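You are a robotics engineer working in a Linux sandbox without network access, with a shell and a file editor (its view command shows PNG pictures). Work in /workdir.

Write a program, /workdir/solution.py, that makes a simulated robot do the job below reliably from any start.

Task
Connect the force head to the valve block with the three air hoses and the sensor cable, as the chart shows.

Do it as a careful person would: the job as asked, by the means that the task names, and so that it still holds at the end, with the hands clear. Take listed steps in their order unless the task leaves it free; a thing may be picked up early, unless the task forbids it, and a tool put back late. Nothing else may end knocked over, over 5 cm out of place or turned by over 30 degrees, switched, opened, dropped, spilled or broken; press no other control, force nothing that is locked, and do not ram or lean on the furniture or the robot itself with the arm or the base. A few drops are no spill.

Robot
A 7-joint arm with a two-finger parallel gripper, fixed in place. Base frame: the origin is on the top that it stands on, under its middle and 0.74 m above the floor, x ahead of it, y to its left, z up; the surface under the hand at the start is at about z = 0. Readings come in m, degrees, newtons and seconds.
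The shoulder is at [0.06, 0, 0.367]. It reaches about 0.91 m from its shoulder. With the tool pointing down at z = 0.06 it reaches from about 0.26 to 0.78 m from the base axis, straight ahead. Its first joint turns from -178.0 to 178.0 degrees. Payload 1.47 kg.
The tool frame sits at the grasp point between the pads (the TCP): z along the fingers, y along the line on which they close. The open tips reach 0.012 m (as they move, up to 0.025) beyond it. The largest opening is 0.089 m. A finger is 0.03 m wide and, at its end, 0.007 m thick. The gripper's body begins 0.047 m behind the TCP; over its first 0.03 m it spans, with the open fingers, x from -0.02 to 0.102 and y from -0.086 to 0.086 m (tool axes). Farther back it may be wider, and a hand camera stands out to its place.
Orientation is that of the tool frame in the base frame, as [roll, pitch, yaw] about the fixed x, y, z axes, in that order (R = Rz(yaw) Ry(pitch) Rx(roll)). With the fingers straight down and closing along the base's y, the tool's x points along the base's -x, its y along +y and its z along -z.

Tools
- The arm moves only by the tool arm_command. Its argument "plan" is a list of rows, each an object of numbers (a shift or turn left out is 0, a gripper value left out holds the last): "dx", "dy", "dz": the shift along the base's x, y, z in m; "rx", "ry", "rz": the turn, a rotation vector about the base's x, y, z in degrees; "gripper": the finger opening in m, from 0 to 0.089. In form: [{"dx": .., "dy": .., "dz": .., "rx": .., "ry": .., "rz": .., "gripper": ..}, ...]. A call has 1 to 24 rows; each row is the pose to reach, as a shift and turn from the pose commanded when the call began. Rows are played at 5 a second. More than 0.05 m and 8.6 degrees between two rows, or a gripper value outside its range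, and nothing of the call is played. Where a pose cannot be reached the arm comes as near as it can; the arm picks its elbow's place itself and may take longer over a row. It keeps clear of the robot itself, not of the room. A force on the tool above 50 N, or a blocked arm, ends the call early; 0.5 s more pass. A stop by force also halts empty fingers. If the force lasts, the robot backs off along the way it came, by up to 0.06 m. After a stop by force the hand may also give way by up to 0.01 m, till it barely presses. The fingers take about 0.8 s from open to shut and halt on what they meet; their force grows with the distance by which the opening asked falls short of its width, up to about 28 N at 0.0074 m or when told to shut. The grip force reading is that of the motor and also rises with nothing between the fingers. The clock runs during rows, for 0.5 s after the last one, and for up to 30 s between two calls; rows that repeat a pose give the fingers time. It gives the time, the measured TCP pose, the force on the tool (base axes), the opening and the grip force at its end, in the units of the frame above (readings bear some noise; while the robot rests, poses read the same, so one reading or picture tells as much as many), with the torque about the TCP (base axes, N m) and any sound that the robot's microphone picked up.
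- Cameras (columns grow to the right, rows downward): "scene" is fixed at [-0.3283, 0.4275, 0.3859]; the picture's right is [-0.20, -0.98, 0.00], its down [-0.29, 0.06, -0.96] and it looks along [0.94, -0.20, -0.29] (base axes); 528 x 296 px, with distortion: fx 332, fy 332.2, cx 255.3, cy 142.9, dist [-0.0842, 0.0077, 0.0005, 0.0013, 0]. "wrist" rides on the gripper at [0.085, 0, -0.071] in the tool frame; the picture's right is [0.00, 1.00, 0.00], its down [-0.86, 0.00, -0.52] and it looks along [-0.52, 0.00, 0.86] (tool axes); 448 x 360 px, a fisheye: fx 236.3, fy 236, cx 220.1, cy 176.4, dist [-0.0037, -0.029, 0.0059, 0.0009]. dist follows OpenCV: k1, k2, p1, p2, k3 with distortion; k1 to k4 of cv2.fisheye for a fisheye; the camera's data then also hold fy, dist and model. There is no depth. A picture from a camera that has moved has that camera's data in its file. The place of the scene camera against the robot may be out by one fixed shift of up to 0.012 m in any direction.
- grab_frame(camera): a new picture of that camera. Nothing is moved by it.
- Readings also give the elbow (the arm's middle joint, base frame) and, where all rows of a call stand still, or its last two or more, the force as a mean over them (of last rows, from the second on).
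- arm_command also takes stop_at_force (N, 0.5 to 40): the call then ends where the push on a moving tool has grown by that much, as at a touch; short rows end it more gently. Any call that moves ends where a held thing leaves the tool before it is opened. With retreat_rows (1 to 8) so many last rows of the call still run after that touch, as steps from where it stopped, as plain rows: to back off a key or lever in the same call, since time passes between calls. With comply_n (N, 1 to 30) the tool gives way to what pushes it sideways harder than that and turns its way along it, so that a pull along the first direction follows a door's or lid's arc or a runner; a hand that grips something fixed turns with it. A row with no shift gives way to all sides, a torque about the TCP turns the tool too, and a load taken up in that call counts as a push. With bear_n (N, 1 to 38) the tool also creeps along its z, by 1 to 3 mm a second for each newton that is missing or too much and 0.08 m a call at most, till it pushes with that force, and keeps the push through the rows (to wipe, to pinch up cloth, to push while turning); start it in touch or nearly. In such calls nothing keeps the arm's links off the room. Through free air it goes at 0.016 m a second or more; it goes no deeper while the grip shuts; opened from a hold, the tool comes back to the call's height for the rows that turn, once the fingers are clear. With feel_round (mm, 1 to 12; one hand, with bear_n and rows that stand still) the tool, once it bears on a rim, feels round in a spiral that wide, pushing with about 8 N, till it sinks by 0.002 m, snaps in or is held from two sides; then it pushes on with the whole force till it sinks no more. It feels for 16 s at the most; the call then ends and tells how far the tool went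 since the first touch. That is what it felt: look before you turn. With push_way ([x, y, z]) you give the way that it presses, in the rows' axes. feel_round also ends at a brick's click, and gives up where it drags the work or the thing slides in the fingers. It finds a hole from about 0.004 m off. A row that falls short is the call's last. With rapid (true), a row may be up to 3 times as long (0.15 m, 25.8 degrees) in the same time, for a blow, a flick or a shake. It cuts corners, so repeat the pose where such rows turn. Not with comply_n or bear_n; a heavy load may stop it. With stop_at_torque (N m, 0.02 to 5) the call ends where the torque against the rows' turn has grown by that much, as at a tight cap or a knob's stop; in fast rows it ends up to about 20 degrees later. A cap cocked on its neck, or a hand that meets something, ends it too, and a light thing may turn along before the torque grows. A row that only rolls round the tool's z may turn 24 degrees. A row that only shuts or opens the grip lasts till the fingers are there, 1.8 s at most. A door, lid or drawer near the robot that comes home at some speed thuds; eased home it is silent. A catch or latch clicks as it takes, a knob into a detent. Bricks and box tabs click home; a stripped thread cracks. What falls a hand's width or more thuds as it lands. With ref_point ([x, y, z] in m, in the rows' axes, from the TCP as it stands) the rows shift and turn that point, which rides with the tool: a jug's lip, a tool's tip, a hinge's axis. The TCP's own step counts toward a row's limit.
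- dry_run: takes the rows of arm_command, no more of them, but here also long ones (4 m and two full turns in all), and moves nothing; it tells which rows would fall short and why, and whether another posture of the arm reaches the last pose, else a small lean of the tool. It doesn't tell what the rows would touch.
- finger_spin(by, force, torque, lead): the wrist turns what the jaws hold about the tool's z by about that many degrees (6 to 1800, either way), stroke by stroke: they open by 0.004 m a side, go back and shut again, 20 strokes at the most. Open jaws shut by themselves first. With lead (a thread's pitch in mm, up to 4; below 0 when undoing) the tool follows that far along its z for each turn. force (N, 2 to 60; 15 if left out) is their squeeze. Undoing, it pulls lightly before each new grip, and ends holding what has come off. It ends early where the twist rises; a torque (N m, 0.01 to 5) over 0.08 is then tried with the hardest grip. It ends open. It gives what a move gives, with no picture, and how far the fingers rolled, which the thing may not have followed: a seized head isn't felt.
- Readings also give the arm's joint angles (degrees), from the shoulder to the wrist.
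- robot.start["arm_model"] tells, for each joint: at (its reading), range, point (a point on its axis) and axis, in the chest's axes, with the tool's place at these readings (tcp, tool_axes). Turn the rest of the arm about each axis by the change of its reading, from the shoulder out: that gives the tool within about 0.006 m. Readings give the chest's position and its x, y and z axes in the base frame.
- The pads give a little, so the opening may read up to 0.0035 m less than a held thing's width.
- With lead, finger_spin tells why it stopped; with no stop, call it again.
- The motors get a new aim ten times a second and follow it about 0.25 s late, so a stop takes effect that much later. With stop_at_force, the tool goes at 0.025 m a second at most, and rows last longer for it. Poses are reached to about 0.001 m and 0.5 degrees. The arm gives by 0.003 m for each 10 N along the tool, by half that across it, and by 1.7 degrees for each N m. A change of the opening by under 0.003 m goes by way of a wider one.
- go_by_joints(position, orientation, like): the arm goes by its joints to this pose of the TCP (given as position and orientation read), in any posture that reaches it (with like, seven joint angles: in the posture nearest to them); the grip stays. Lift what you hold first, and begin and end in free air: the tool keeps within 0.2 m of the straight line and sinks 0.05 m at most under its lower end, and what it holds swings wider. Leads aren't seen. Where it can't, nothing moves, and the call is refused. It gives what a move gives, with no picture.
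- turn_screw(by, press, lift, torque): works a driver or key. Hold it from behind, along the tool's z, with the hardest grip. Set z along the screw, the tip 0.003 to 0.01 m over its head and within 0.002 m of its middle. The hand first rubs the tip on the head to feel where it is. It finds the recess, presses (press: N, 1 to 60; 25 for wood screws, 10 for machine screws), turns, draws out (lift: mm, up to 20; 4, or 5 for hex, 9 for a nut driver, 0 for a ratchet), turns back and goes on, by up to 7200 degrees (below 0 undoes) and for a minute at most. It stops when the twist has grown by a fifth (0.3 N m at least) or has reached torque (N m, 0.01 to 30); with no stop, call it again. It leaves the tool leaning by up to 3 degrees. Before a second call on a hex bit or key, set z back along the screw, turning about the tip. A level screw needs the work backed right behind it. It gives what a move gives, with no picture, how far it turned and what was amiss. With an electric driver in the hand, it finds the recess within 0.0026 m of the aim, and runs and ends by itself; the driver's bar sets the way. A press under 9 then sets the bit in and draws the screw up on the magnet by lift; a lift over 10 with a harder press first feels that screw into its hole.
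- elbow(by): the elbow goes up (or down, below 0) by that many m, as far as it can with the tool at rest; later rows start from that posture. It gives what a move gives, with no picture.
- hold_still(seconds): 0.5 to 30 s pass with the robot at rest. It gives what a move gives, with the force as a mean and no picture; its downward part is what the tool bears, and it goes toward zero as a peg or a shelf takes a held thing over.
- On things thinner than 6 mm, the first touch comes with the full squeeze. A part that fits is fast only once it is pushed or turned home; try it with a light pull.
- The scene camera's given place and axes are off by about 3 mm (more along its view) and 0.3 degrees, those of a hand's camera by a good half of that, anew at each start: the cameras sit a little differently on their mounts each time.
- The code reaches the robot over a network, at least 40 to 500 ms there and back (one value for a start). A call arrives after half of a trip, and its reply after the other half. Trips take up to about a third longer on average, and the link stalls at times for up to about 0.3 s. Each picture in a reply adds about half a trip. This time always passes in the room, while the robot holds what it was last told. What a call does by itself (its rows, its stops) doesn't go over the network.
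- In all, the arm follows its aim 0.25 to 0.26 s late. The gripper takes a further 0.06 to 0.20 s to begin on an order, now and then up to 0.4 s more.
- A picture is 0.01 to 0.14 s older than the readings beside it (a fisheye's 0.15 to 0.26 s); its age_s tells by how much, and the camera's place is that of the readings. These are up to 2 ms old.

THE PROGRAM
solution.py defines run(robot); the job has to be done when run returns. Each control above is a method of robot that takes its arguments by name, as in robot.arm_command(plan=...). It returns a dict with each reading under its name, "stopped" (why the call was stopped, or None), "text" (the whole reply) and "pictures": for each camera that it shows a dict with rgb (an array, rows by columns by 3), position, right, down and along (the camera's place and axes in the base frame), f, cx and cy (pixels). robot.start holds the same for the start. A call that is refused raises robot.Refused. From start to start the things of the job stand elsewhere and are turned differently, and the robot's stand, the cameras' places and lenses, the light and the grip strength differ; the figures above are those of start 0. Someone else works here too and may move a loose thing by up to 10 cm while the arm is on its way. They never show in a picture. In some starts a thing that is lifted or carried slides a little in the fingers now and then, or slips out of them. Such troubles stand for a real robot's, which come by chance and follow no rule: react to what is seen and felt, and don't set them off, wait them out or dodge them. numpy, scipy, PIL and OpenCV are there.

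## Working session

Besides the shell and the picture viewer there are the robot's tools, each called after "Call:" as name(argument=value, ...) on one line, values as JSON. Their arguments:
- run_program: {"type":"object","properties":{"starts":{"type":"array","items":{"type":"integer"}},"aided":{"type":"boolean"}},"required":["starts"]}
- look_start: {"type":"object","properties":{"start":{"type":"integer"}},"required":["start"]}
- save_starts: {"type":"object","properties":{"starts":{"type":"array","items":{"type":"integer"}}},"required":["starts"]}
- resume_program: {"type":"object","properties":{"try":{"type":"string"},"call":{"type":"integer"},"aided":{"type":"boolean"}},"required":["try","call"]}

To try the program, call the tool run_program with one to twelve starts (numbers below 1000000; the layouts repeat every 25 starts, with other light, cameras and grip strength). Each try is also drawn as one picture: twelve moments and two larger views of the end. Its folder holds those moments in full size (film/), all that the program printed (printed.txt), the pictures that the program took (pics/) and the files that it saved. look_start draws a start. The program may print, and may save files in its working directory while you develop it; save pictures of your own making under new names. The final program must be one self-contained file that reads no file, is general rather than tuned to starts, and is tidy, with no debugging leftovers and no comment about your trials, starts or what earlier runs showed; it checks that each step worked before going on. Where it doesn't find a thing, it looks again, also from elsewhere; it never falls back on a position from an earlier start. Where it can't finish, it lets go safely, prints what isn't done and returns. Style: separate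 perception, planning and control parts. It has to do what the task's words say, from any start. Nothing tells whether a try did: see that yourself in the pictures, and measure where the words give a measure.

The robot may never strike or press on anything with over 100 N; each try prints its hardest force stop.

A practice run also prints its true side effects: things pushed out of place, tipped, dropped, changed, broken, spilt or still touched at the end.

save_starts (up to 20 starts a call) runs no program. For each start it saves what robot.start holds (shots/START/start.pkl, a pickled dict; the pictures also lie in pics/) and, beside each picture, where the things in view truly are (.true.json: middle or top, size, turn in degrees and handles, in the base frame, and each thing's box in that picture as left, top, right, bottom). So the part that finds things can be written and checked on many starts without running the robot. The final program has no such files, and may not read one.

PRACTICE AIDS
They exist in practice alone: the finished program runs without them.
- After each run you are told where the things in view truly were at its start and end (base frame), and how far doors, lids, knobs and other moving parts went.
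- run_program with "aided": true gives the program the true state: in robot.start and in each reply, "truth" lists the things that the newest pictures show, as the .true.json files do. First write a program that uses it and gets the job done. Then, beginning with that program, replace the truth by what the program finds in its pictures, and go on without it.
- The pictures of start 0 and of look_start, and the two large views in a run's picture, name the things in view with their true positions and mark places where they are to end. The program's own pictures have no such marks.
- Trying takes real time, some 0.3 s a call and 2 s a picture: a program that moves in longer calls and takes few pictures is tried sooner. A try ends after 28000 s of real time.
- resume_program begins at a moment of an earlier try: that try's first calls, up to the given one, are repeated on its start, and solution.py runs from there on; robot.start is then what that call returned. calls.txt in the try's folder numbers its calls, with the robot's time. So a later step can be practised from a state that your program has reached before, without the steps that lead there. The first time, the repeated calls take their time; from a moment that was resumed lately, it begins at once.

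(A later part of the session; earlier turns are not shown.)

```bash
cd /workdir; ls; wc -l src/*.py; cat src/00_head.py src/10_geometry.py src/40_arm.py
```

```text
dev
pics
runs
shots
solution.py
src
src_v1
src_v2
start0
tmp
   44 src/00_head.py
  240 src/10_geometry.py
  100 src/20_view.py
  109 src/21_sockets.py
  113 src/22_chart.py
  262 src/23_leads.py
  355 src/30_planning.py
  128 src/40_arm.py
  299 src/50_job.py
 1650 total
"""Hook a force head up to a valve block with three air hoses and a sensor cable.

The program has four parts: geometry, perception (pictures to places), planning
(places to poses) and control (poses to robot calls).  Lengths are in metres and
angles in degrees.  A "lead" is a hose or the cable, with a plug at each end.
"""
import functools
import itertools
from dataclasses import dataclass, field, replace

import cv2
import numpy as np
from scipy import ndimage, optimize
from scipy.spatial.transform import Rotation

COLOURS = ("yellow", "red", "blue", "black")
UP = np.array([0.0, 0.0, 1.0])

# Sizes of the equipment.
SOCKET_PITCH = 0.042
SOCKET_HEIGHT = 0.055
RING_RADII = (0.0062, 0.0105)
BLOCK_HALF_LENGTH = 0.094
BLOCK_DEPTH = 0.095
BLOCK_HEIGHT = 0.11
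TABLE_EDGE = 0.305  # in front of the blocks
HOSE_RADIUS = 0.003
HOSE_LENGTH = 0.47
NOSE_RADIUS, PLUG_RADIUS, BOOT_RADIUS = 0.0035, 0.0075, 0.0046
PLUG_AREA = 0.00065
# Where each part of a plug ends, measured back from the tip of its nose.
NOSE_END, COLLAR_END, BODY_END, BOOT_END = 0.013, 0.019, 0.042, 0.053
BODY_MIDDLE = (COLLAR_END + BODY_END) / 2

# Sizes of the robot.
SHOULDER = np.array([0.06, 0.0, 0.367])
WRIST_REACH, HAND_LENGTH = 0.715, 0.205
CAMERA_IN_TOOL = np.array([0.085, 0.0, -0.071])
CAMERA_LEAN = 31.1
FINGER_REACH = 0.025
FINGER_HALF_WIDTH = 0.015
FINGER_THICKNESS = 0.007
WIDE_OPEN = 0.089


# ============================================================================
# Geometry
# ============================================================================

def direction(heading):
    """The level unit vector with this heading, or one for each of an array of headings."""
    angle = np.radians(heading)
    return np.stack([np.cos(angle), np.sin(angle), np.zeros_like(angle)], axis=-1)


def heading_of(vector):
    return float(np.degrees(np.arctan2(vector[1], vector[0])))


def wrap(angle, about=0.0):
    """The same angle, within half a turn of `about`."""
    return (angle - about + 180.0) % 360.0 - 180.0 + about


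def level(point, z=0.0):
    return np.asarray(point) * [1.0, 1.0, 0.0] + z * UP


def turned(vectors, angles):
    """Level vectors, turned about the vertical."""
    return vectors[..., :1] * direction(angles) + vectors[..., 1:2] * direction(angles + 90)


def plane_grid(corner, across, down, columns, rows):
    """A rows x columns array of points, one step `across` per column and `down` per row."""
    i, j = np.meshgrid(np.arange(columns), np.arange(rows))
    return corner + i[..., None] * np.asarray(across) + j[..., None] * np.asarray(down)


def filled(corners, count):
    """`count` points on each line between two corners of a solid."""
    first, second = np.triu_indices(len(corners), 1)
    return np.linspace(corners[first], corners[second], count).reshape(-1, 3)


@dataclass
class Pose:
    """A pose of the tool.

    The hand's camera looks toward `heading`.  `tilt` leans the fingers from straight
    down toward the heading and `roll` leans them toward the left of it.  Headings are
    not wrapped, so they also tell which way round the wrist turns.
    """
    position: np.ndarray
    heading: float
    tilt: float = 0.0
    roll: float = 0.0

    @property
    def axes(self):
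        turn = Rotation.from_euler("ZXY", [self.heading, self.roll, -self.tilt], degrees=True)
        return turn.as_matrix() @ np.diag([-1.0, 1.0, -1.0])

    @property
    def fingertips(self):
        return self.position + FINGER_REACH * self.axes[:, 2]

    def at(self, position):
        return Pose(np.asarray(position, float), self.heading, self.tilt, self.roll)

    def shifted(self, shift):
        return self.at(self.position + shift)

    def raised_to(self, z):
        return self.at(level(self.position, z))

    def toward(self, other, share):
        def mix(a, b):
            return a + (b - a) * share
        return Pose(mix(self.position, other.position), mix(self.heading, other.heading),
                    mix(self.tilt, other.tilt), mix(self.roll, other.roll))


@dataclass
class Plug:
    """A plug whose nose points toward `heading`, and upward by `pitch`."""
    colour: str
    tip: np.ndarray
    heading: float
    pitch: float = 0.0
    score: float = 0.0

    @property
    def axis(self):
        pitch = np.radians(self.pitch)
        return np.cos(pitch) * direction(self.heading) + np.sin(pitch) * UP

    def point(self, behind_tip):
        return self.tip - behind_tip * self.axis

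    @property
    def middle(self):
        return self.point(BODY_MIDDLE)


def hand_parts(opening):
    """The hand as convex clouds of points in the tool's frame: four finger parts, body, camera."""
    def slab(*levels):
        return np.array([(x, y, z) for xs, ys, z in levels for x in xs for y in ys])
    parts = []
    for side in (-1, 1):
        def across(thickness):
            return side * opening / 2, side * (opening / 2 + thickness)
        narrow, wide = (-FINGER_HALF_WIDTH, FINGER_HALF_WIDTH), (-0.024, 0.024)
        parts += [slab((narrow, across(FINGER_THICKNESS), FINGER_REACH), (narrow, across(0.016), 0.0),
                       (narrow, across(0.016), -0.015)),
                  slab((narrow, across(0.016), -0.015), (narrow, across(0.041), -0.028),
                       (wide, across(0.053), -0.04), (wide, across(0.053), -0.065))]
    body, camera = ((-0.03, 0.03), (-0.066, 0.066)), ((0.0, 0.102), (-0.02, 0.02))
    return parts + [slab((*body, -0.06), (*body, -0.14)), slab((*camera, -0.047), (*camera, -0.1))]


@functools.lru_cache
def hand_points(opening):
    return np.unique(np.vstack([filled(part, 5) for part in hand_parts(opening)]).round(5), axis=0)


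@dataclass
class Box:
    """An upright box: a footprint turned by `heading`, from height `low` to `high`.

    The hand keeps `berth` away from it.
    """
    centre: np.ndarray
    heading: float
    half_size: tuple
    low: float
    high: float
    berth: float = 0.005

    def reaching_down(self):
        return replace(self, low=0.0)

    def corners(self):
        along, across = direction(self.heading), direction(self.heading + 90)
        return np.array([level(self.centre, z) + a * self.half_size[0] * along
                         + b * self.half_size[1] * across
                         for z in (self.low, self.high)
                         for a, b in ((-1, -1), (1, -1), (1, 1), (-1, 1))])

    def distance(self, points):
        """Distance of each point from the box; negative inside."""
        offset = points - self.centre
        beyond = np.stack([np.abs(offset @ direction(self.heading)) - self.half_size[0],
                           np.abs(offset @ direction(self.heading + 90)) - self.half_size[1],
                           np.maximum(self.low - points[..., 2], points[..., 2] - self.high)], -1)
        return np.linalg.norm(np.maximum(beyond, 0), axis=-1) + np.minimum(beyond.max(-1), 0)


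ROBOT_PLATE = Box(np.array([-0.01, 0.04, 0.0]), 0.0, (0.146, 0.176), 0.068, 0.10, 0.025)
ROBOT_FOOT = Box(np.array([0.0, 0.04, 0.0]), 0.0, (0.11, 0.11), 0.0, 0.07)


@dataclass
class Block:
    """A block with a row of four sockets; `inward` is the heading of a plug going in."""
    centre: np.ndarray
    inward: float

    @property
    def outward(self):
        return -direction(self.inward)

    @property
    def right(self):
        """To the right, for someone who faces the sockets."""
        return direction(self.inward - 90)

    def socket(self, index):
        return self.centre + (index - 1.5) * SOCKET_PITCH * self.right

    def boxes(self):
        """The body, and the fittings on top of it, which stand back from the face."""
        middle = level(self.centre) - self.outward * BLOCK_DEPTH / 2
        return [Box(middle, self.inward, (BLOCK_DEPTH / 2, BLOCK_HALF_LENGTH), 0.0, BLOCK_HEIGHT),
                Box(middle - self.outward * 0.008, self.inward,
                    (BLOCK_DEPTH / 2 - 0.008, BLOCK_HALF_LENGTH), 0.0, BLOCK_HEIGHT + 0.032)]


@dataclass(eq=False)
class Port:
    """A socket and the lead it is to take; `side` is -1 on the near block and 1 on the far one."""
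    colour: str
    side: int
    mouth: np.ndarray
    inward: float

    def point(self, in_front):
        return self.mouth - in_front * direction(self.inward)

    @property
    def hose_start(self):
        """Where the hose leaves a plug that is home."""
        return self.point(BOOT_END - NOSE_END)

    def __str__(self):
        return f"the {self.colour} lead's plug on the {'near' if self.side < 0 else 'far'} block"


class Bench:
    """The two blocks, their filled ports, and axes that run along them (u) and out from their faces (n)."""

    def __init__(self, blocks, filled=()):
        self.blocks, self.filled = blocks, set(filled)
        self.origin = level(np.mean([block.centre for block in blocks], axis=0))
        self.inward = float(np.mean([block.inward for block in blocks]))
        self.along = direction(self.inward + 90)
        self.outward = -direction(self.inward)

    @property
    def obstacles(self):
        plugs = [Box(port.point(0.02), port.inward, (0.022, 0.009), port.mouth[2] - 0.009, port.mouth[2] + 0.009)
                 for port in self.filled]
        return [box for block in self.blocks for box in block.boxes()] + plugs + [ROBOT_PLATE, ROBOT_FOOT]

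    def anchor(self, port):
        """The other port of this port's lead, if that one is filled."""
        return next((other for other in self.filled if other.colour == port.colour), None)

    def hose_height(self, colour, places):
        """How high a lead would be at these places, as it sinks from its sockets to the table."""
        return np.max([np.full(places.shape[:-1], PLUG_RADIUS)] + [
            np.interp(np.linalg.norm(level(places - port.mouth), axis=-1), (0.07, 0.22), (port.mouth[2], 0))
            for port in self.filled if port.colour == colour], axis=0)

    def point(self, u, n, z=0.0):
        return self.origin + u * self.along + n * self.outward + z * UP

    def u(self, points):
        return (points - self.origin) @ self.along

    def n(self, points):
        return (points - self.origin) @ self.outward



# ============================================================================
# Control
# ============================================================================

# What the opening reads on a plug and on a hose, and forces in newtons.
PLUG_WIDTHS, HOSE_WIDTHS = (0.012, 0.0172), (0.0015, 0.0075)
FEEL_FORCE, PUSH_FORCE, PULL_FORCE = 12, 27, 7


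class Trouble(Exception):
    """A step did not work; the hand has to let go and look again."""


class Arm:
    """Moves the tool between poses and keeps track of the pose last commanded."""

    ROW_SHIFT, ROW_TURN, MOST_ROWS = 0.035, 8.0, 24

    def __init__(self, robot):
        self.robot = robot
        self.reading = robot.start
        self.mount = np.zeros(6)
        self.snaps = 0
        self.pose = Pose(np.zeros(3), 0.0)
        self.pose = self.measured

    @property
    def measured(self):
        axes = Rotation.from_euler("xyz", self.reading["orientation"], degrees=True).as_matrix()
        turn = Rotation.from_matrix(axes @ np.diag([-1.0, 1.0, -1.0]))
        heading, roll, pitch = turn.as_euler("ZXY", degrees=True)
        return Pose(np.array(self.reading["position"], float), wrap(heading, self.pose.heading), -pitch, roll)

    @property
    def force(self):
        return np.array(self.reading.get("mean force", self.reading["wrist_force"]), float)

    @property
    def width(self):
        return self.reading["width"]

    def _row(self, pose, opening):
        turn = Rotation.from_matrix(pose.axes @ self.pose.axes.T).as_rotvec(degrees=True)
        row = dict(zip(("dx", "dy", "dz", "rx", "ry", "rz"),
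                       map(float, np.r_[pose.position - self.pose.position, turn])))
        if opening is not None:
            row["gripper"] = float(opening)
        return row

    def _steps(self, goals, row_shift):
        steps, last = [], self.pose
        for goal in goals:
            turn = np.linalg.norm([goal.heading - last.heading, goal.tilt - last.tilt,
                                   goal.roll - last.roll])
            count = int(np.ceil(max(np.linalg.norm(goal.position - last.position) / row_shift,
                                    turn / self.ROW_TURN, 1)))
            steps += [last.toward(goal, k / count) for k in range(1, count + 1)]
            last = goal
        return steps

    def _play(self, steps, opening=None, **options):
        """One call.  Returns whether it ran to its end."""
        start, goal = self.pose, steps[-1]
        self.reading = self.robot.arm_command(
            plan=[self._row(step, opening) for step in steps], **options)
        self.snaps += "snap" in str(self.reading.get("heard"))
        stopped = self.reading["stopped"]
        if "commanded pose now lies on the row's line" in self.reading["text"]:
            line = goal.position - start.position
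            share = (self.measured.position - start.position) @ line / max(line @ line, 1e-12)
            self.pose = start.toward(goal, share)
        elif stopped or "commanded pose is now the measured" in self.reading["text"]:
            self.pose = self.measured
        else:
            self.pose = goal
        return not stopped

    def _follow(self, steps, opening=None, **options):
        """As many calls as the steps need, none of which turns by half a turn.  Whether all ran."""
        while steps:
            count = self.MOST_ROWS
            while abs(steps[:count][-1].heading - self.pose.heading) > 170:
                count -= 1
            if not self._play(steps[:count], opening, **options):
                return False
            steps = steps[count:]
        return True

    def move(self, *goals, opening=None, rest=0, row_shift=ROW_SHIFT):
        """Go through free air by way of the goals, then stand still for `rest` rows."""
        if not self._follow(self._steps(goals, row_shift) + [goals[-1]] * rest, opening):
            raise Trouble("a move was stopped: " + str(self.reading["stopped"]))
        if np.linalg.norm(self.measured.position - self.pose.position) > 0.012:
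            raise Trouble("the arm fell short of a pose")

    def creep(self, *goals, force, row_shift=0.005):
        """Go slowly by way of the goals till the push grows by `force`; True if that ended it."""
        return not self._follow(self._steps(goals, row_shift), stop_at_force=force)

    def grip(self, opening):
        self._play([self.pose] * 3, opening)
        return self.width

    def unfold(self, pose):
        """Go to a pose by the joints, elbow up and with the wrist's range around it."""
        bearing = heading_of(pose.position - SHOULDER)
        posture = [bearing, -10, 0, 115, 0, 70, bearing - pose.heading - 180]
        orientation = Rotation.from_matrix(pose.axes).as_euler("xyz", degrees=True)
        self.reading = self.robot.go_by_joints(position=pose.position.tolist(),
                                               orientation=orientation.tolist(), like=posture)
        self.pose = pose
        if self.reading["stopped"]:
            self.pose = self.measured

    def centre_elbow(self):
        """Undo the elbow's drift to one side, which would shorten the reach toward the base."""
        if abs(self.reading["joint angles"][2]) > 10:
            self.unfold(self.pose)

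    def look(self, *route, opening=None):
        """Go by way of the route, come to rest, and take a picture with the hand's camera."""
        if route:
            self.move(*route, opening=opening, rest=3)
        tool = self.measured
        fingers = [tool.position + part @ tool.axes.T for part in hand_parts(self.width)[:4]]
        return View(self.robot.grab_frame(camera="wrist")["pictures"]["wrist"], self.mount, fingers)
```

```bash
cd /workdir; cat src/50_job.py
```

```text
class Job:
    """Surveys the bench, then connects one plug after another."""

    ATTEMPTS, ROUNDS = 8, 3

    def __init__(self, robot):
        self.robot = robot
        self.arm = Arm(robot)
        self.bench = None
        self.ports = []
        self.proud = set()
        self.taken_from = None

    # ---- Survey ------------------------------------------------------------

    def survey(self):
        arm = self.arm
        arm.move(arm.pose.raised_to(PARK.position[2]), arm.pose.at(PARK.position), opening=WIDE_OPEN)
        arm.unfold(PARK)
        self.bench = self._measure_blocks()
        self.ports = ports_of(self.bench, self._read_wiring())

    def _measure_blocks(self):
        for pose in SEARCH_POSES:
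            views = [self.arm.look(pose)]
            blocks = find_blocks(views[0])
            if blocks:
                views += [self.arm.look(pose) for pose in calibration_poses(Bench(blocks))]
                blocks, mount, rings = calibrate(views, blocks)
                if min(rings) >= 8:
                    self.arm.mount = mount
                    return Bench([Block(level(block.centre, SOCKET_HEIGHT), block.inward) for block in blocks])
        raise Trouble("the two blocks were not found")

    def _read_wiring(self):
        for attempt in range(3):
            labels = [read_labels(self.arm.look(label_pose(block, attempt)), block)
                      for block in self.bench.blocks]
            route = chart_route(self.bench, attempt)
            chart = read_chart(self.arm.look(*route))
            self.arm.move(route[0])
            wiring = match_wiring(chart, labels) if chart and all(labels) else None
            if wiring:
                return wiring
        raise Trouble("the chart could not be read")

    # ---- One block ---------------------------------------------------------

    def fill_block(self, side):
        """Look at the table, do one step, and so on till this block's ports are filled."""
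        records = {port: Record() for port in self.ports if port.side == side}
        fruitless, laid_ready = 0, None
        while ports := [port for port, record in records.items()
                        if port not in self.bench.filled and record.attempts < self.ATTEMPTS]:
            step = next_step(self._find_ends(ports, fruitless), records, laid_ready)
            if not step:
                if (fruitless := fruitless + 1) == 3:
                    return
                continue
            LOG('plan', step.port.colour, step.port.side, step.grasp, step.rest)
            worked = self._try(step.port, self._relay if step.rest else self._connect, step)
            if step.port in self.proud:
                self.inspect([step.port])
            laid_ready = step.port if worked and step.rest else None
            if laid_ready:
                records[step.port].laid.append(step.plug_place)
            elif step.port not in self.bench.filled:
                records[step.port].failed.append(step.grasp.place)

    def _find_ends(self, ports, attempt):
        """Sightings of these ports' loose ends, from as many views as it takes."""
        sightings = {}
        for count, pose in enumerate(table_poses(self.bench, ports[0].side, attempt)):
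            unsure = [port for port in ports if port not in sightings or (count < 2 and not sightings[port].end.plug)]
            if unsure:
                table = TableMap(self._look_from(pose), self.bench)
                for port in unsure:
                    sighting = sight(port, table)
                    if sighting and (sighting.end.plug or port not in sightings):
                        sightings[port] = sighting
        return list(sightings.values())

    def _look_from(self, pose):
        arm = self.arm
        view = arm.look(arm.pose.raised_to(max(arm.pose.position[2], TRAVEL_HEIGHT)), pose, opening=WIDE_OPEN)
        if pose.position[2] > TRAVEL_HEIGHT:
            arm.centre_elbow()
        return view

    def _try(self, port, action, *arguments):
        """Do something for a port and let go afterward.  Returns whether it worked."""
        try:
            action(*arguments)
            return True
        except (Trouble, self.robot.Refused) as trouble:
            print(f"Trouble with {port}: {trouble}.")
            return False
        finally:
            self.let_go()

    # ---- Taking a lead -----------------------------------------------------

    def _aim_at(self, grasp, port):
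        """Look from above a grip till the hand stands right over it.  Returns the grip as seen."""
        for _ in range(3):
            table = TableMap(self.arm.look(grasp.pose.raised_to(0.15), opening=grasp.opening), self.bench)
            before, grasp = grasp, seen_again(grasp, table, port)
            LOG('seen', grasp, grasp and grasp.crowding(table, table.clutter(port.colour)), self.arm.reading['joint angles'])
            if not grasp:
                raise Trouble("it cannot be taken where it was seen")
            if np.linalg.norm(grasp.place - before.place) < 0.006 and abs(grasp.facing - before.facing) < 12:
                break
        return grasp

    def _come_down(self, grasp):
        """Set the open fingers on the table, astride the lead."""
        arm, landing = self.arm, grasp.landing
        arm.move(landing.raised_to(CARRY_HEIGHT), landing.shifted(0.025 * UP))
        if not arm.creep(landing.shifted(0.005 * UP), force=5):
            arm.creep(landing.shifted(-0.004 * UP), force=3, row_shift=0.0015)
        height = arm.measured.position[2]
        LOG('down', (height - landing.position[2]) * 1000, landing.tilt, arm.force)
        if height > landing.position[2] + (0.004 if grasp.on_plug else 0.0025):
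            raise Trouble("the fingers came down on something")
        arm.move(landing.raised_to(height + 0.0007), rest=1)
        if grasp.run_in and arm.creep(grasp.pose.raised_to(height + 0.0007), force=8):
            raise Trouble("the fingers caught on something")

    def _close(self, least, most):
        width = self.arm.grip(0.0)
        LOG('grip', self.arm.measured.position, width)
        if not least < width < most:
            raise Trouble("the fingers did not close on it alone")

    def _take_plug(self, colour):
        """Close the fingers on the right part of the plug between them.  Returns it as held."""
        arm = self.arm
        view, tool = arm.look(arm.pose), arm.measured
        ahead = direction(tool.heading)
        expected = Plug(colour, level(tool.fingertips, PLUG_RADIUS) + GRIP_STATION * ahead, tool.heading)
        plug = plug_between_fingers(view, expected, on_table=True)
        LOG('astride', (plug.tip - expected.tip) @ ahead * 1000, plug.pitch, plug.score)
        if plug.score < 0.1:
            plug = expected
        slide = (plug.middle - expected.middle) @ ahead
        if abs(slide) > 0.002 and can_take(self.bench, arm.pose.shifted(slide * ahead), PLUG_OPENING, -0.003):
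            arm.move(arm.pose.shifted(slide * ahead), row_shift=0.005)
        self._close(*PLUG_WIDTHS)
        self.taken_from = arm.pose
        held = Plug(colour, np.zeros(3), tool.heading, plug.pitch)
        return replace(held, tip=expected.middle + slide * ahead + BODY_MIDDLE * held.axis)

    def _relay(self, step):
        """Take a hose, carry it to its resting place and lay it out, plug first."""
        arm, rest = self.arm, step.rest
        self._come_down(self._aim_at(step.grasp, step.port))
        self._close(*HOSE_WIDTHS)
        self.taken_from = arm.pose
        beyond = rest.pose.shifted(0.02 * direction(rest.facing))
        if arm.creep(*carry_route(self.bench, arm.pose, beyond), rest.pose.shifted(0.02 * UP), force=10, row_shift=0.02):
            raise Trouble("the hose caught or slipped")
        self._set_down(rest.pose)

    # ---- Plugging in -------------------------------------------------------

    def _connect(self, step):
        """Take a plug, carry it to its port and see how it then sits in the fingers; put it in."""
        arm, port = self.arm, step.port
        self._come_down(self._aim_at(step.grasp, port))
        plug, tool = self._take_plug(port.colour), arm.measured
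        ready = pose_at_port(port, tool, plug, 0.022)
        arm.move(*carry_route(self.bench, arm.pose, ready), row_shift=0.025)
        view = arm.look(ready)
        expected = carried(plug, tool, arm.measured)
        plug = plug_between_fingers(view, expected, on_table=False)
        LOG('held', (plug.tip - expected.tip) * 1000, plug.pitch, plug.heading - expected.heading, plug.score, arm.width, arm.reading['joint angles'])
        if arm.width < PLUG_WIDTHS[0] or plug.score < 0.1:
            raise Trouble("the plug has slipped in the fingers")
        if not self._insert(plug, port):
            self.proud.add(port)
        self.bench.filled.add(port)
        self.taken_from = None

    def _insert(self, plug, port):
        """Feel for the socket with the held plug and push it in.  Returns whether it latched."""
        arm, inward, tool, snaps = self.arm, direction(port.inward), self.arm.measured, self.arm.snaps

        def depth():
            return (carried(plug, tool, arm.measured).tip - port.mouth) @ inward
        for offset in search_offsets(port):
            arm.move(pose_at_port(port, tool, plug, 0.007).shifted(offset), rest=1, row_shift=0.008)
            self._push(inward, FEEL_FORCE)
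            LOG('felt', depth() * 1000, (carried(plug, tool, arm.measured).tip - port.mouth) * 1000)
            if depth() > 0.003:
                self._push(inward, PUSH_FORCE)
                LOG('pushed', depth(), arm.snaps > snaps, (carried(plug, tool, arm.measured).tip - port.mouth) * 1000, arm.pose.tilt)
            if arm.snaps > snaps:
                if arm.creep(arm.pose.shifted(-0.012 * inward), force=PULL_FORCE, row_shift=0.001):
                    return True
                snaps = arm.snaps
            elif depth() > 0.007:
                return False
        raise Trouble("the plug did not go into its socket")

    def _push(self, way, force):
        self.arm.creep(self.arm.pose.shifted(0.032 * way), force=force, row_shift=0.002)

    def _reseat(self, port, proud):
        """Take hold of a plug that stands proud of its socket, and push it home."""
        arm, pose = self.arm, pose_round_plug(port, proud)
        arm.move(pose.raised_to(TRAVEL_HEIGHT), pose.raised_to(CARRY_HEIGHT), opening=PLUG_OPENING, rest=2)
        if arm.creep(pose, force=6):
            raise Trouble("the fingers came down on something")
        if arm.grip(0.0) < PLUG_WIDTHS[0]:
            self.bench.filled.discard(port)
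            raise Trouble("the plug is not in its socket")
        self._push(direction(port.inward), PUSH_FORCE + 4)
        LOG('note', 'reseat', proud, arm.reading.get('heard'))

    # ---- Letting go --------------------------------------------------------

    def _set_down(self, pose):
        self.arm.creep(pose.shifted(0.004 * UP), force=4)
        self.taken_from = None

    def let_go(self):
        """Put back what the hand still holds, open it and lift it clear."""
        arm, origin = self.arm, self.taken_from
        if origin and arm.width > 0.001:
            clear = arm.pose.shifted(max(0.06 - self.bench.n(arm.pose.position), 0) * self.bench.outward)
            if not arm.creep(clear, *carry_route(self.bench, clear, origin), origin.raised_to(CARRY_HEIGHT),
                             force=10, row_shift=0.02):
                self._set_down(origin)
        self.taken_from = None
        if arm.pose.position[2] < 0.14:
            arm.grip(min(max(arm.width, PLUG_OPENING), WIDE_OPEN))
            try:
                arm.move(arm.pose.raised_to(0.16), row_shift=0.02)
            except Trouble:
                arm.creep(arm.pose.raised_to(0.16).shifted(0.03 * self.bench.outward), force=15)

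    # ---- The whole job -----------------------------------------------------

    def _stand_offs(self, ports):
        """How far these ports' plugs stand proud; those that no view shows there are left out."""
        found = {}
        for side, block in zip((-1, 1), self.bench.blocks):
            for pose in inspection_poses(block):
                if unseen := [port for port in ports if port.side == side and port not in found]:
                    view = self._look_from(pose)
                    found.update({port: proud for port in unseen if (proud := stand_off(view, port)) is not None})
        return found

    def inspect(self, ports):
        """Look at these ports: push home the plugs that stand proud, and forget those that are gone."""
        for pushes_left in (2, 1, 0):
            found = self._stand_offs(ports)
            self.bench.filled -= set(ports) - set(found)
            self.proud -= set(ports)
            ports = [port for port in found if found[port] > 0.0028]
            for port in ports if pushes_left else []:
                self._try(port, self._reseat, port, found[port])
            ports = [port for port in ports if port in self.bench.filled]
            self.proud |= set(ports)

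    def undone(self):
        return [port for port in self.ports if port not in self.bench.filled or port in self.proud]

    def work(self):
        """All near ends go in first, so that no lead can be pushed off the table afterward."""
        self.survey()
        for _ in range(self.ROUNDS):
            try:
                self.fill_block(-1)
                self.fill_block(1)
                self.inspect(list(self.bench.filled))
                if not self.undone():
                    break
            except (Trouble, self.robot.Refused) as trouble:
                print(f"Trouble while looking: {trouble}.")
                self.arm.unfold(table_poses(self.bench, 0)[1])
        self.arm.move(self.arm.pose.raised_to(TRAVEL_HEIGHT), table_poses(self.bench, 0)[1])


def run(robot):
    job = Job(robot)
    try:
        job.work()
    except (Trouble, robot.Refused) as trouble:
        print("Stopped:", trouble)
        job.let_go()
    if not job.ports:
        print("Not done: no lead is connected.")
    elif job.undone():
        print("Not done:", "; ".join(map(str, job.undone())))
    else:
        print("Done: all four leads are connected as the chart shows.")
```

```bash
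cd /workdir; cat src/30_planning.py
```

```text
# ============================================================================
# Planning
# ============================================================================

PARK = Pose(np.array([0.38, 0.28, 0.42]), -75.0)
SEARCH_POSES = [Pose(np.array([0.42, 0.30, 0.25]), -75.0, 20.0),
                Pose(np.array([0.38, 0.28, 0.28]), -45.0, 20.0),
                Pose(np.array([0.48, 0.28, 0.28]), -105.0, 15.0)]
GRIP_STATION = 0.035
RUN_INS = (0.0, -0.008, 0.01, 0.02, 0.03, 0.04, 0.05, 0.06)
LEANS = (0.0, 7.0, 14.0, 20.0)
CARRY_HEIGHT, TRAVEL_HEIGHT = 0.11, 0.18
PLUG_OPENING, HOSE_OPENING = 0.024, 0.018
SAFE_OUT = TABLE_EDGE - 0.095


def aim(target, heading, tilt, distance, above=0.0):
    """The pose whose camera sees `target` at this distance, `above` degrees off its axis."""
    pose = Pose(np.zeros(3), heading, tilt)
    lean = np.radians(tilt + CAMERA_LEAN - above)
    sight = np.sin(lean) * direction(heading) - np.cos(lean) * UP
    return pose.at(target - distance * sight - pose.axes @ CAMERA_IN_TOOL)


def label_pose(block, attempt):
    return aim(block.centre, block.inward + (0, -8, 8)[attempt], 36, 0.19 - 0.01 * attempt, 8)


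def calibration_poses(bench):
    near, far = bench.blocks
    return [aim(near.centre, near.inward - 42, 12, 0.25), label_pose(near, 0), label_pose(far, 0),
            aim(far.centre, far.inward + 42, 12, 0.25), Pose(bench.point(0, 0.08, 0.17), bench.inward)]


def chart_route(bench, attempt):
    """Poses that rise in front of the chart and then look down on it."""
    return [Pose(bench.point(0, 0.05, 0.42), bench.inward, 15),
            Pose(bench.point((0, -0.02, 0.02)[attempt], -0.08, 0.50 - 0.01 * attempt), bench.inward, 30)]


def table_poses(bench, side, attempt=0):
    """Poses for looking at the table: this side of it, all of it, and the other side."""
    aside = (0.0, 0.04, -0.04)[attempt % 3]
    return [Pose(bench.point(u + aside * side, n + abs(aside), z), bench.inward)
            for u, n, z in ((0.16 * side, 0.17, 0.22), (0, 0.15, 0.30), (-0.16 * side, 0.17, 0.22))]


def inspection_poses(block):
    return [Pose(level(block.centre + out * block.outward + aside * block.right, 0.17), block.inward)
            for out, aside in ((0.04, 0.0), (0.08, 0.04), (0.08, -0.04))]


def ports_of(bench, wiring):
    return [Port(colour, side, block.socket(wiring[colour][k]), block.inward)
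            for k, (side, block) in enumerate(zip((-1, 1), bench.blocks)) for colour in COLOURS]


def stretch(pose):
    """How far out from the shoulder's axis this pose takes the wrist."""
    return np.linalg.norm(level(pose.position - HAND_LENGTH * pose.axes[:, 2] - SHOULDER))


def can_take(bench, pose, opening, margin=0.0):
    """Whether the hand can come straight down to this pose, with `margin` to spare around it."""
    wrist_turn = heading_of(pose.position - SHOULDER) - pose.heading
    if not (0.2 + margin < stretch(pose) < WRIST_REACH and 5 + 600 * margin < wrist_turn < 350 - 600 * margin):
        return False
    points = hand_points(opening) @ pose.axes.T + pose.position
    return all(box.distance(level(pose.position, box.low)) > 0.2
               or box.reaching_down().distance(points).min() > box.berth + margin for box in bench.obstacles)


@dataclass
class Grasp:
    """A grip at a place on the table, `station` behind the tip of a lead that runs along `facing`.

    The fingers land `run_in` nearer the tip and slide back along the table, which sweeps
    off any other lead that crosses there.
    """
    place: np.ndarray
    heading: float
    facing: float
    station: float
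    run_in: float = 0.0

    @property
    def on_plug(self):
        return self.station < BOOT_END

    @property
    def opening(self):
        return PLUG_OPENING if self.on_plug else HOSE_OPENING

    def pose(self):
        """The fingertips stand on the table.  For a plug that lies far out, the hand leans."""
        for tilt in LEANS if self.on_plug else LEANS[:1]:
            pose = Pose(np.zeros(3), self.heading, tilt)
            pose = pose.at(level(self.place, FINGER_HALF_WIDTH * np.sin(np.radians(tilt))) - pose.fingertips)
            if stretch(pose.shifted(max(self.run_in, 0) * direction(self.facing))) < WRIST_REACH - 0.01:
                break
        return pose

    @property
    def landing(self):
        return self.pose.shifted(self.run_in * direction(self.facing))

    def has_room(self, bench, margin=0.0):
        return bench.n(self.place) < TABLE_EDGE - 0.015 - margin and all(
            can_take(bench, pose, self.opening, margin) for pose in (self.pose, self.landing)[:1 + bool(self.run_in)])

    def crowding(self, table, clutter):
        """The share of the fingers' landing places that other leads take up."""
        asides = np.linspace((PLUG_RADIUS if self.on_plug else HOSE_RADIUS) + 0.003,
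                             self.opening / 2 + FINGER_THICKNESS, 6)
        offsets = np.array([(x, side * y, 0) for x in np.linspace(-0.018, 0.018, 15)
                            for y in asides for side in (-1, 1)])
        return table.read(clutter, level(self.landing.fingertips + turned(offsets, self.heading), HOSE_RADIUS)).mean()

    @property
    def effort(self):
        if self.on_plug:
            return self.pose.tilt / 100 + (0.15 + 6 * abs(self.run_in) if self.run_in else 0.0)
        twist = self.heading - self.facing
        return 1.0 + 6 * self.station + abs(twist) / 1800 + abs(wrap(2 * twist)) / 80

    def cost(self, table, clutter):
        return self.effort + 30 * self.crowding(table, clutter)


@dataclass
class Record:
    """What has been tried for one port: where grips failed, and where its plug was laid."""
    failed: list = field(default_factory=list)
    laid: list = field(default_factory=list)

    @property
    def attempts(self):
        return len(self.failed) + len(self.laid)


@dataclass
class Sighting:
    """The loose end that belongs in a port, and the map in which it was found."""
    port: Port
    end: End
    table: TableMap


@dataclass
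class Step:
    """One thing to do for a port: a grip, and where to lay the lead if it is a grip on its hose.

    `hardship` tells how much harder the other leads make it.
    """
    sighting: Sighting
    grasp: Grasp
    rest: Grasp = None
    plug_place: np.ndarray = None
    hardship: float = 0.0

    @property
    def port(self):
        return self.sighting.port


def natural_heading(port, heading):
    """The heading of a loose end, counted so that turning it to its port leaves no loop."""
    return wrap(heading, port.inward + 90 * port.side)


def sight(port, table):
    """The sighting of this port's loose end; None if the map does not show its lead."""
    ends = table.find_ends(port.colour)
    if anchor := table.bench.anchor(port):
        end = ends[0] if ends else table.end_from(anchor)
    else:
        if len(ends) == 1:
            ends.append(End(None, ends[0].hose[::-1]))
        elif not ends and (hose := table.find_hose(port.colour)) is not None:
            ends = [End(None, hose), End(None, hose[::-1])]
        end = max(ends, key=lambda end: port.side * table.bench.u(end.hose[0]), default=None)
    return end and Sighting(port, end, table)


def plug_grasps(plug, port):
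    heading = natural_heading(port, plug.heading)
    return [Grasp(level(plug.point(GRIP_STATION)), heading, heading, GRIP_STATION, run_in) for run_in in RUN_INS]


def hose_grasps(end, port):
    """Grips all along a hose, with the hand either way round, and square or a little askew."""
    for k in range(3, len(end.hose) - 2):
        facing = natural_heading(port, heading_of(end.hose[k - 2] - end.hose[k + 2]))
        if (station := end.station + k * TableMap.STEP) < 0.4:
            for flip, skew in itertools.product((0, -180, 180), (0, -11, 11)):
                yield Grasp(level(end.hose[k]), facing + flip + skew, facing, station)


def seen_again(grasp, table, port):
    """The same grip as a closer view shows it; None if the lead has gone or there is no room."""
    grasps = []
    if grasp.on_plug:
        grasps = [seen for end in table.find_ends(port.colour) for seen in plug_grasps(end.plug, port)]
    elif found := table.hose_near(port.colour, grasp.place, grasp.heading):
        point, heading = found
        facing = grasp.facing + wrap(2 * (heading - grasp.facing)) / 2
        grasps = [Grasp(level(point + shift * direction(facing)), heading + skew, facing, grasp.station + abs(shift))
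                  for skew in (0, -6, 6, -12, 12) for shift in (0, -0.005, 0.005)]
    clutter = table.clutter(port.colour)
    return min((seen for seen in grasps if np.linalg.norm(seen.place - grasp.place) < 0.05
                and abs(seen.facing - grasp.facing) < 40 and seen.has_room(table.bench, -0.003)),
               key=lambda seen: seen.cost(table, clutter), default=None)


def free_layings(grasp, sighting):
    """Ways to lay a lead with two loose ends: the grip's places, the plug's places, the turns, the costs.

    The hoses are stiff: the whole lead follows the hand, and pushes on the others.  So it is
    turned little, and must not be sent toward the table's edge.
    """
    port, end, bench = sighting.port, sighting.end, sighting.table.bench
    most = max(15, 120 * min(0.1 / grasp.station, 1) ** 2) // 15 * 15
    u, n, turns = (values.ravel() for values in np.meshgrid(
        np.arange(-0.345, 0.346, 0.015), np.arange(0.07, 0.251, 0.015), np.arange(-most, most + 1, 15)))
    plugs = bench.point(u[:, None], n[:, None])
    places = plugs + turned(grasp.place - end.middle, turns)
    course = end.course[::-6]
    outermost = bench.n(places[:, None] + turned(course - grasp.place, 0.6 * turns[:, None])).max(1)
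    slants = port.side * (grasp.facing + wrap(end.heading - grasp.facing) + turns - port.inward)
    costs = (np.abs(turns) / 200 + np.abs(slants - 75) / 400 + 3 * np.maximum((places - grasp.place) @ bench.outward, 0)
             + 30 * np.maximum(outermost - max(bench.n(course).max(), SAFE_OUT), 0))
    return places, plugs, turns, np.where((slants > 15) & (slants < 120), costs, np.inf)


def anchored_layings(grasp, port, anchor):
    """The same for a lead with one end in its port, which only stays in an easy arc from there."""
    bends, shapes = (values.ravel() for values in np.meshgrid(np.arange(66, 151, 3), np.geomspace(1.3, 6, 12)))
    shares = 1 - np.linspace(1, 0, 30) ** shapes[:, None]
    headings = port.inward + port.side * (180 - bends[:, None] * shares)
    places = level(anchor.hose_start) + direction(headings).mean(1) * (HOSE_LENGTH + BOOT_END - grasp.station - 0.01)
    plugs = places + (grasp.station - BODY_MIDDLE) * direction(headings[:, -1])
    span = plugs - level(anchor.hose_start)
    costs = (6 * np.maximum(0.42 - np.linalg.norm(span, axis=1), 0)
             + 6 * np.maximum(-span @ direction(anchor.inward) - 0.11, 0))
    return places, plugs, headings[:, -1] - grasp.facing, costs


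def relaying(grasp, sighting, record):
    """The step that lays a lead, held by its hose, so that its plug is easy to take; or None."""
    port, table, bench = sighting.port, sighting.table, sighting.table.bench
    if anchor := bench.anchor(port):
        places, plugs, turns, costs = anchored_layings(grasp, port, anchor)
        plug_heading, margin = grasp.facing, 0.02
    else:
        places, plugs, turns, costs = free_layings(grasp, sighting)
        plug_heading = grasp.facing + wrap(sighting.end.heading - grasp.facing)
        margin = min(0.015 + 0.15 * max(grasp.station - 0.1, 0) + 0.008 * len(record.laid), 0.04)
    clutter = table.clutter(port.colour, blur=0.014)
    costs = (costs + 12 * table.read(clutter, plugs) + 4 * table.read(clutter, places)
             + 4 * np.linalg.norm(places - grasp.place, axis=1)
             + 10 * np.maximum(np.linalg.norm(level(plugs - SHOULDER), axis=1) - WRIST_REACH, 0)
             + sum(np.linalg.norm(plugs - spot, axis=1) < 0.03 for spot in record.failed + record.laid))
    for k in np.argsort(costs)[:np.isfinite(costs).sum()]:
        rest = Grasp(places[k], grasp.heading + turns[k], grasp.facing + turns[k], grasp.station)
        on_plug = Grasp(plugs[k], plug_heading + turns[k], plug_heading + turns[k], GRIP_STATION)
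        if bench.n(places[k]) > 0.05 and on_plug.has_room(bench, margin) and rest.has_room(bench):
            return Step(sighting, grasp, rest, plugs[k])
    return None


def step_for(sighting, record):
    """The easiest step for a loose end; None if there is none."""
    port, end, table = sighting.port, sighting.end, sighting.table
    clutter = table.clutter(port.colour)

    def cost(grasp):
        return grasp.cost(table, clutter) + 2 * sum(np.linalg.norm(grasp.place - spot) < 0.02 for spot in record.failed)
    grasps = [*(plug_grasps(end.plug, port) if end.plug else []), *hose_grasps(end, port)]
    grasps = [grasp for grasp in grasps if grasp.has_room(table.bench)]
    for grasp in sorted(grasps, key=cost)[:12]:
        if step := Step(sighting, grasp) if grasp.on_plug else relaying(grasp, sighting, record):
            return replace(step, hardship=cost(grasp) - min(other.effort for other in grasps))
    return None


def hindrance(step, other):
    """How much it would hinder the other step if this one came first."""
    port, table, bench = step.port, step.sighting.table, step.sighting.table.bench
    u = bench.u(port.mouth)
    corners = [bench.point(u - port.side * inward, n) for inward, n in ((0, 0.02), (0, 0.12), (0.04, 0.19), (0.13, 0.23))]
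    arch = np.vstack([np.linspace(first, second, 10) for first, second in zip(corners, corners[1:])])

    def under_arch(points):
        return np.linalg.norm(level(np.array(points)[:, None] - arch), axis=-1).min() < 0.03
    buried = (under_arch([other.sighting.end.middle, other.grasp.place])
              or not other.grasp.has_room(Bench(bench.blocks, bench.filled | {port})))
    crossed = under_arch(other.sighting.end.course) and abs(bench.u(other.port.mouth)) < abs(u)
    lifted = sum(table.lies_on(other.port.colour, port.colour, step.sighting.end.hose[:count]) for count in (18, 32))
    return max(buried * (1.5 if other.rest else 1.0), 0.45 * crossed) * (0.3 if step.rest else 1.0) + 0.6 * lifted


def next_step(sightings, records, last_port):
    """The step to do next on one block; None if there is none.

    The block is filled from the inside outward, unless that would bury or lift another end,
    another lead is in the way, a lead lies near the table's edge or has just been laid ready.
    """
    steps = [step for sighting in sightings if (step := step_for(sighting, records[sighting.port]))]

    def cost(step):
        bench, record = step.sighting.table.bench, records[step.port]
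        outermost = bench.n(step.sighting.end.middle if bench.anchor(step.port) else step.sighting.end.course).max()
        return (abs(bench.u(step.port.mouth)) + min(step.hardship, 1.5) + 0.3 * len(record.failed)
                + sum(hindrance(step, other) for other in steps if other is not step)
                - 12 * np.clip(outermost - SAFE_OUT - 0.03, 0, 0.06) - 0.5 * (step.port is last_port))
    for step in steps: LOG('   option', step.port.colour, cost(step), step.hardship, [hindrance(step, o) for o in steps if o is not step], step.sighting.end.plug, step.grasp, step.rest)
    return min(steps, key=cost, default=None)


def carry_route(bench, start, goal):
    """Poses that lift a lead and carry it, clear of the blocks, to above the goal."""
    def out_front(pose):
        return pose.raised_to(CARRY_HEIGHT).shifted(max(0.055 - bench.n(pose.position), 0) * bench.outward)
    return [start.raised_to(CARRY_HEIGHT), out_front(start), out_front(goal)]


def pose_at_port(port, tool, plug, gap):
    """The pose that holds the plug, as `tool` now does, `gap` in front of its socket."""
    tip_in_tool = (plug.tip - tool.position) @ tool.axes
    pose = Pose(np.zeros(3), tool.heading + wrap(port.inward - plug.heading, port.inward - tool.heading),
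                float(np.clip(tool.tilt - plug.pitch, -8, 24)))
    return pose.at(port.point(gap) - pose.axes @ tip_in_tool)


def search_offsets(port):
    """Shifts across a socket at which to try a plug, the likeliest first; its height is the least sure."""
    shifts = [(0.0022 * i, 0.00125 * j) for i in (-1, 0, 1) for j in range(-6, 7) if (i + j) % 2 == 0]
    return [aside * direction(port.inward + 90) + up * UP
            for aside, up in sorted(shifts, key=lambda shift: np.hypot(1.5 * shift[0], shift[1]))]


def pose_round_plug(port, proud):
    """The pose whose fingers stand on either side of a plug that is this far proud of its socket."""
    return Pose(port.point(GRIP_STATION - NOSE_END + proud) + (FINGER_REACH - PLUG_RADIUS) * UP, port.inward)


def carried(plug, tool, new_tool):
    """The held plug after the tool has gone from one pose to another."""
    turn = new_tool.axes @ tool.axes.T
    axis = turn @ plug.axis
    return Plug(plug.colour, new_tool.position + turn @ (plug.tip - tool.position),
                heading_of(axis), float(np.degrees(np.arcsin(axis[2]))))
```

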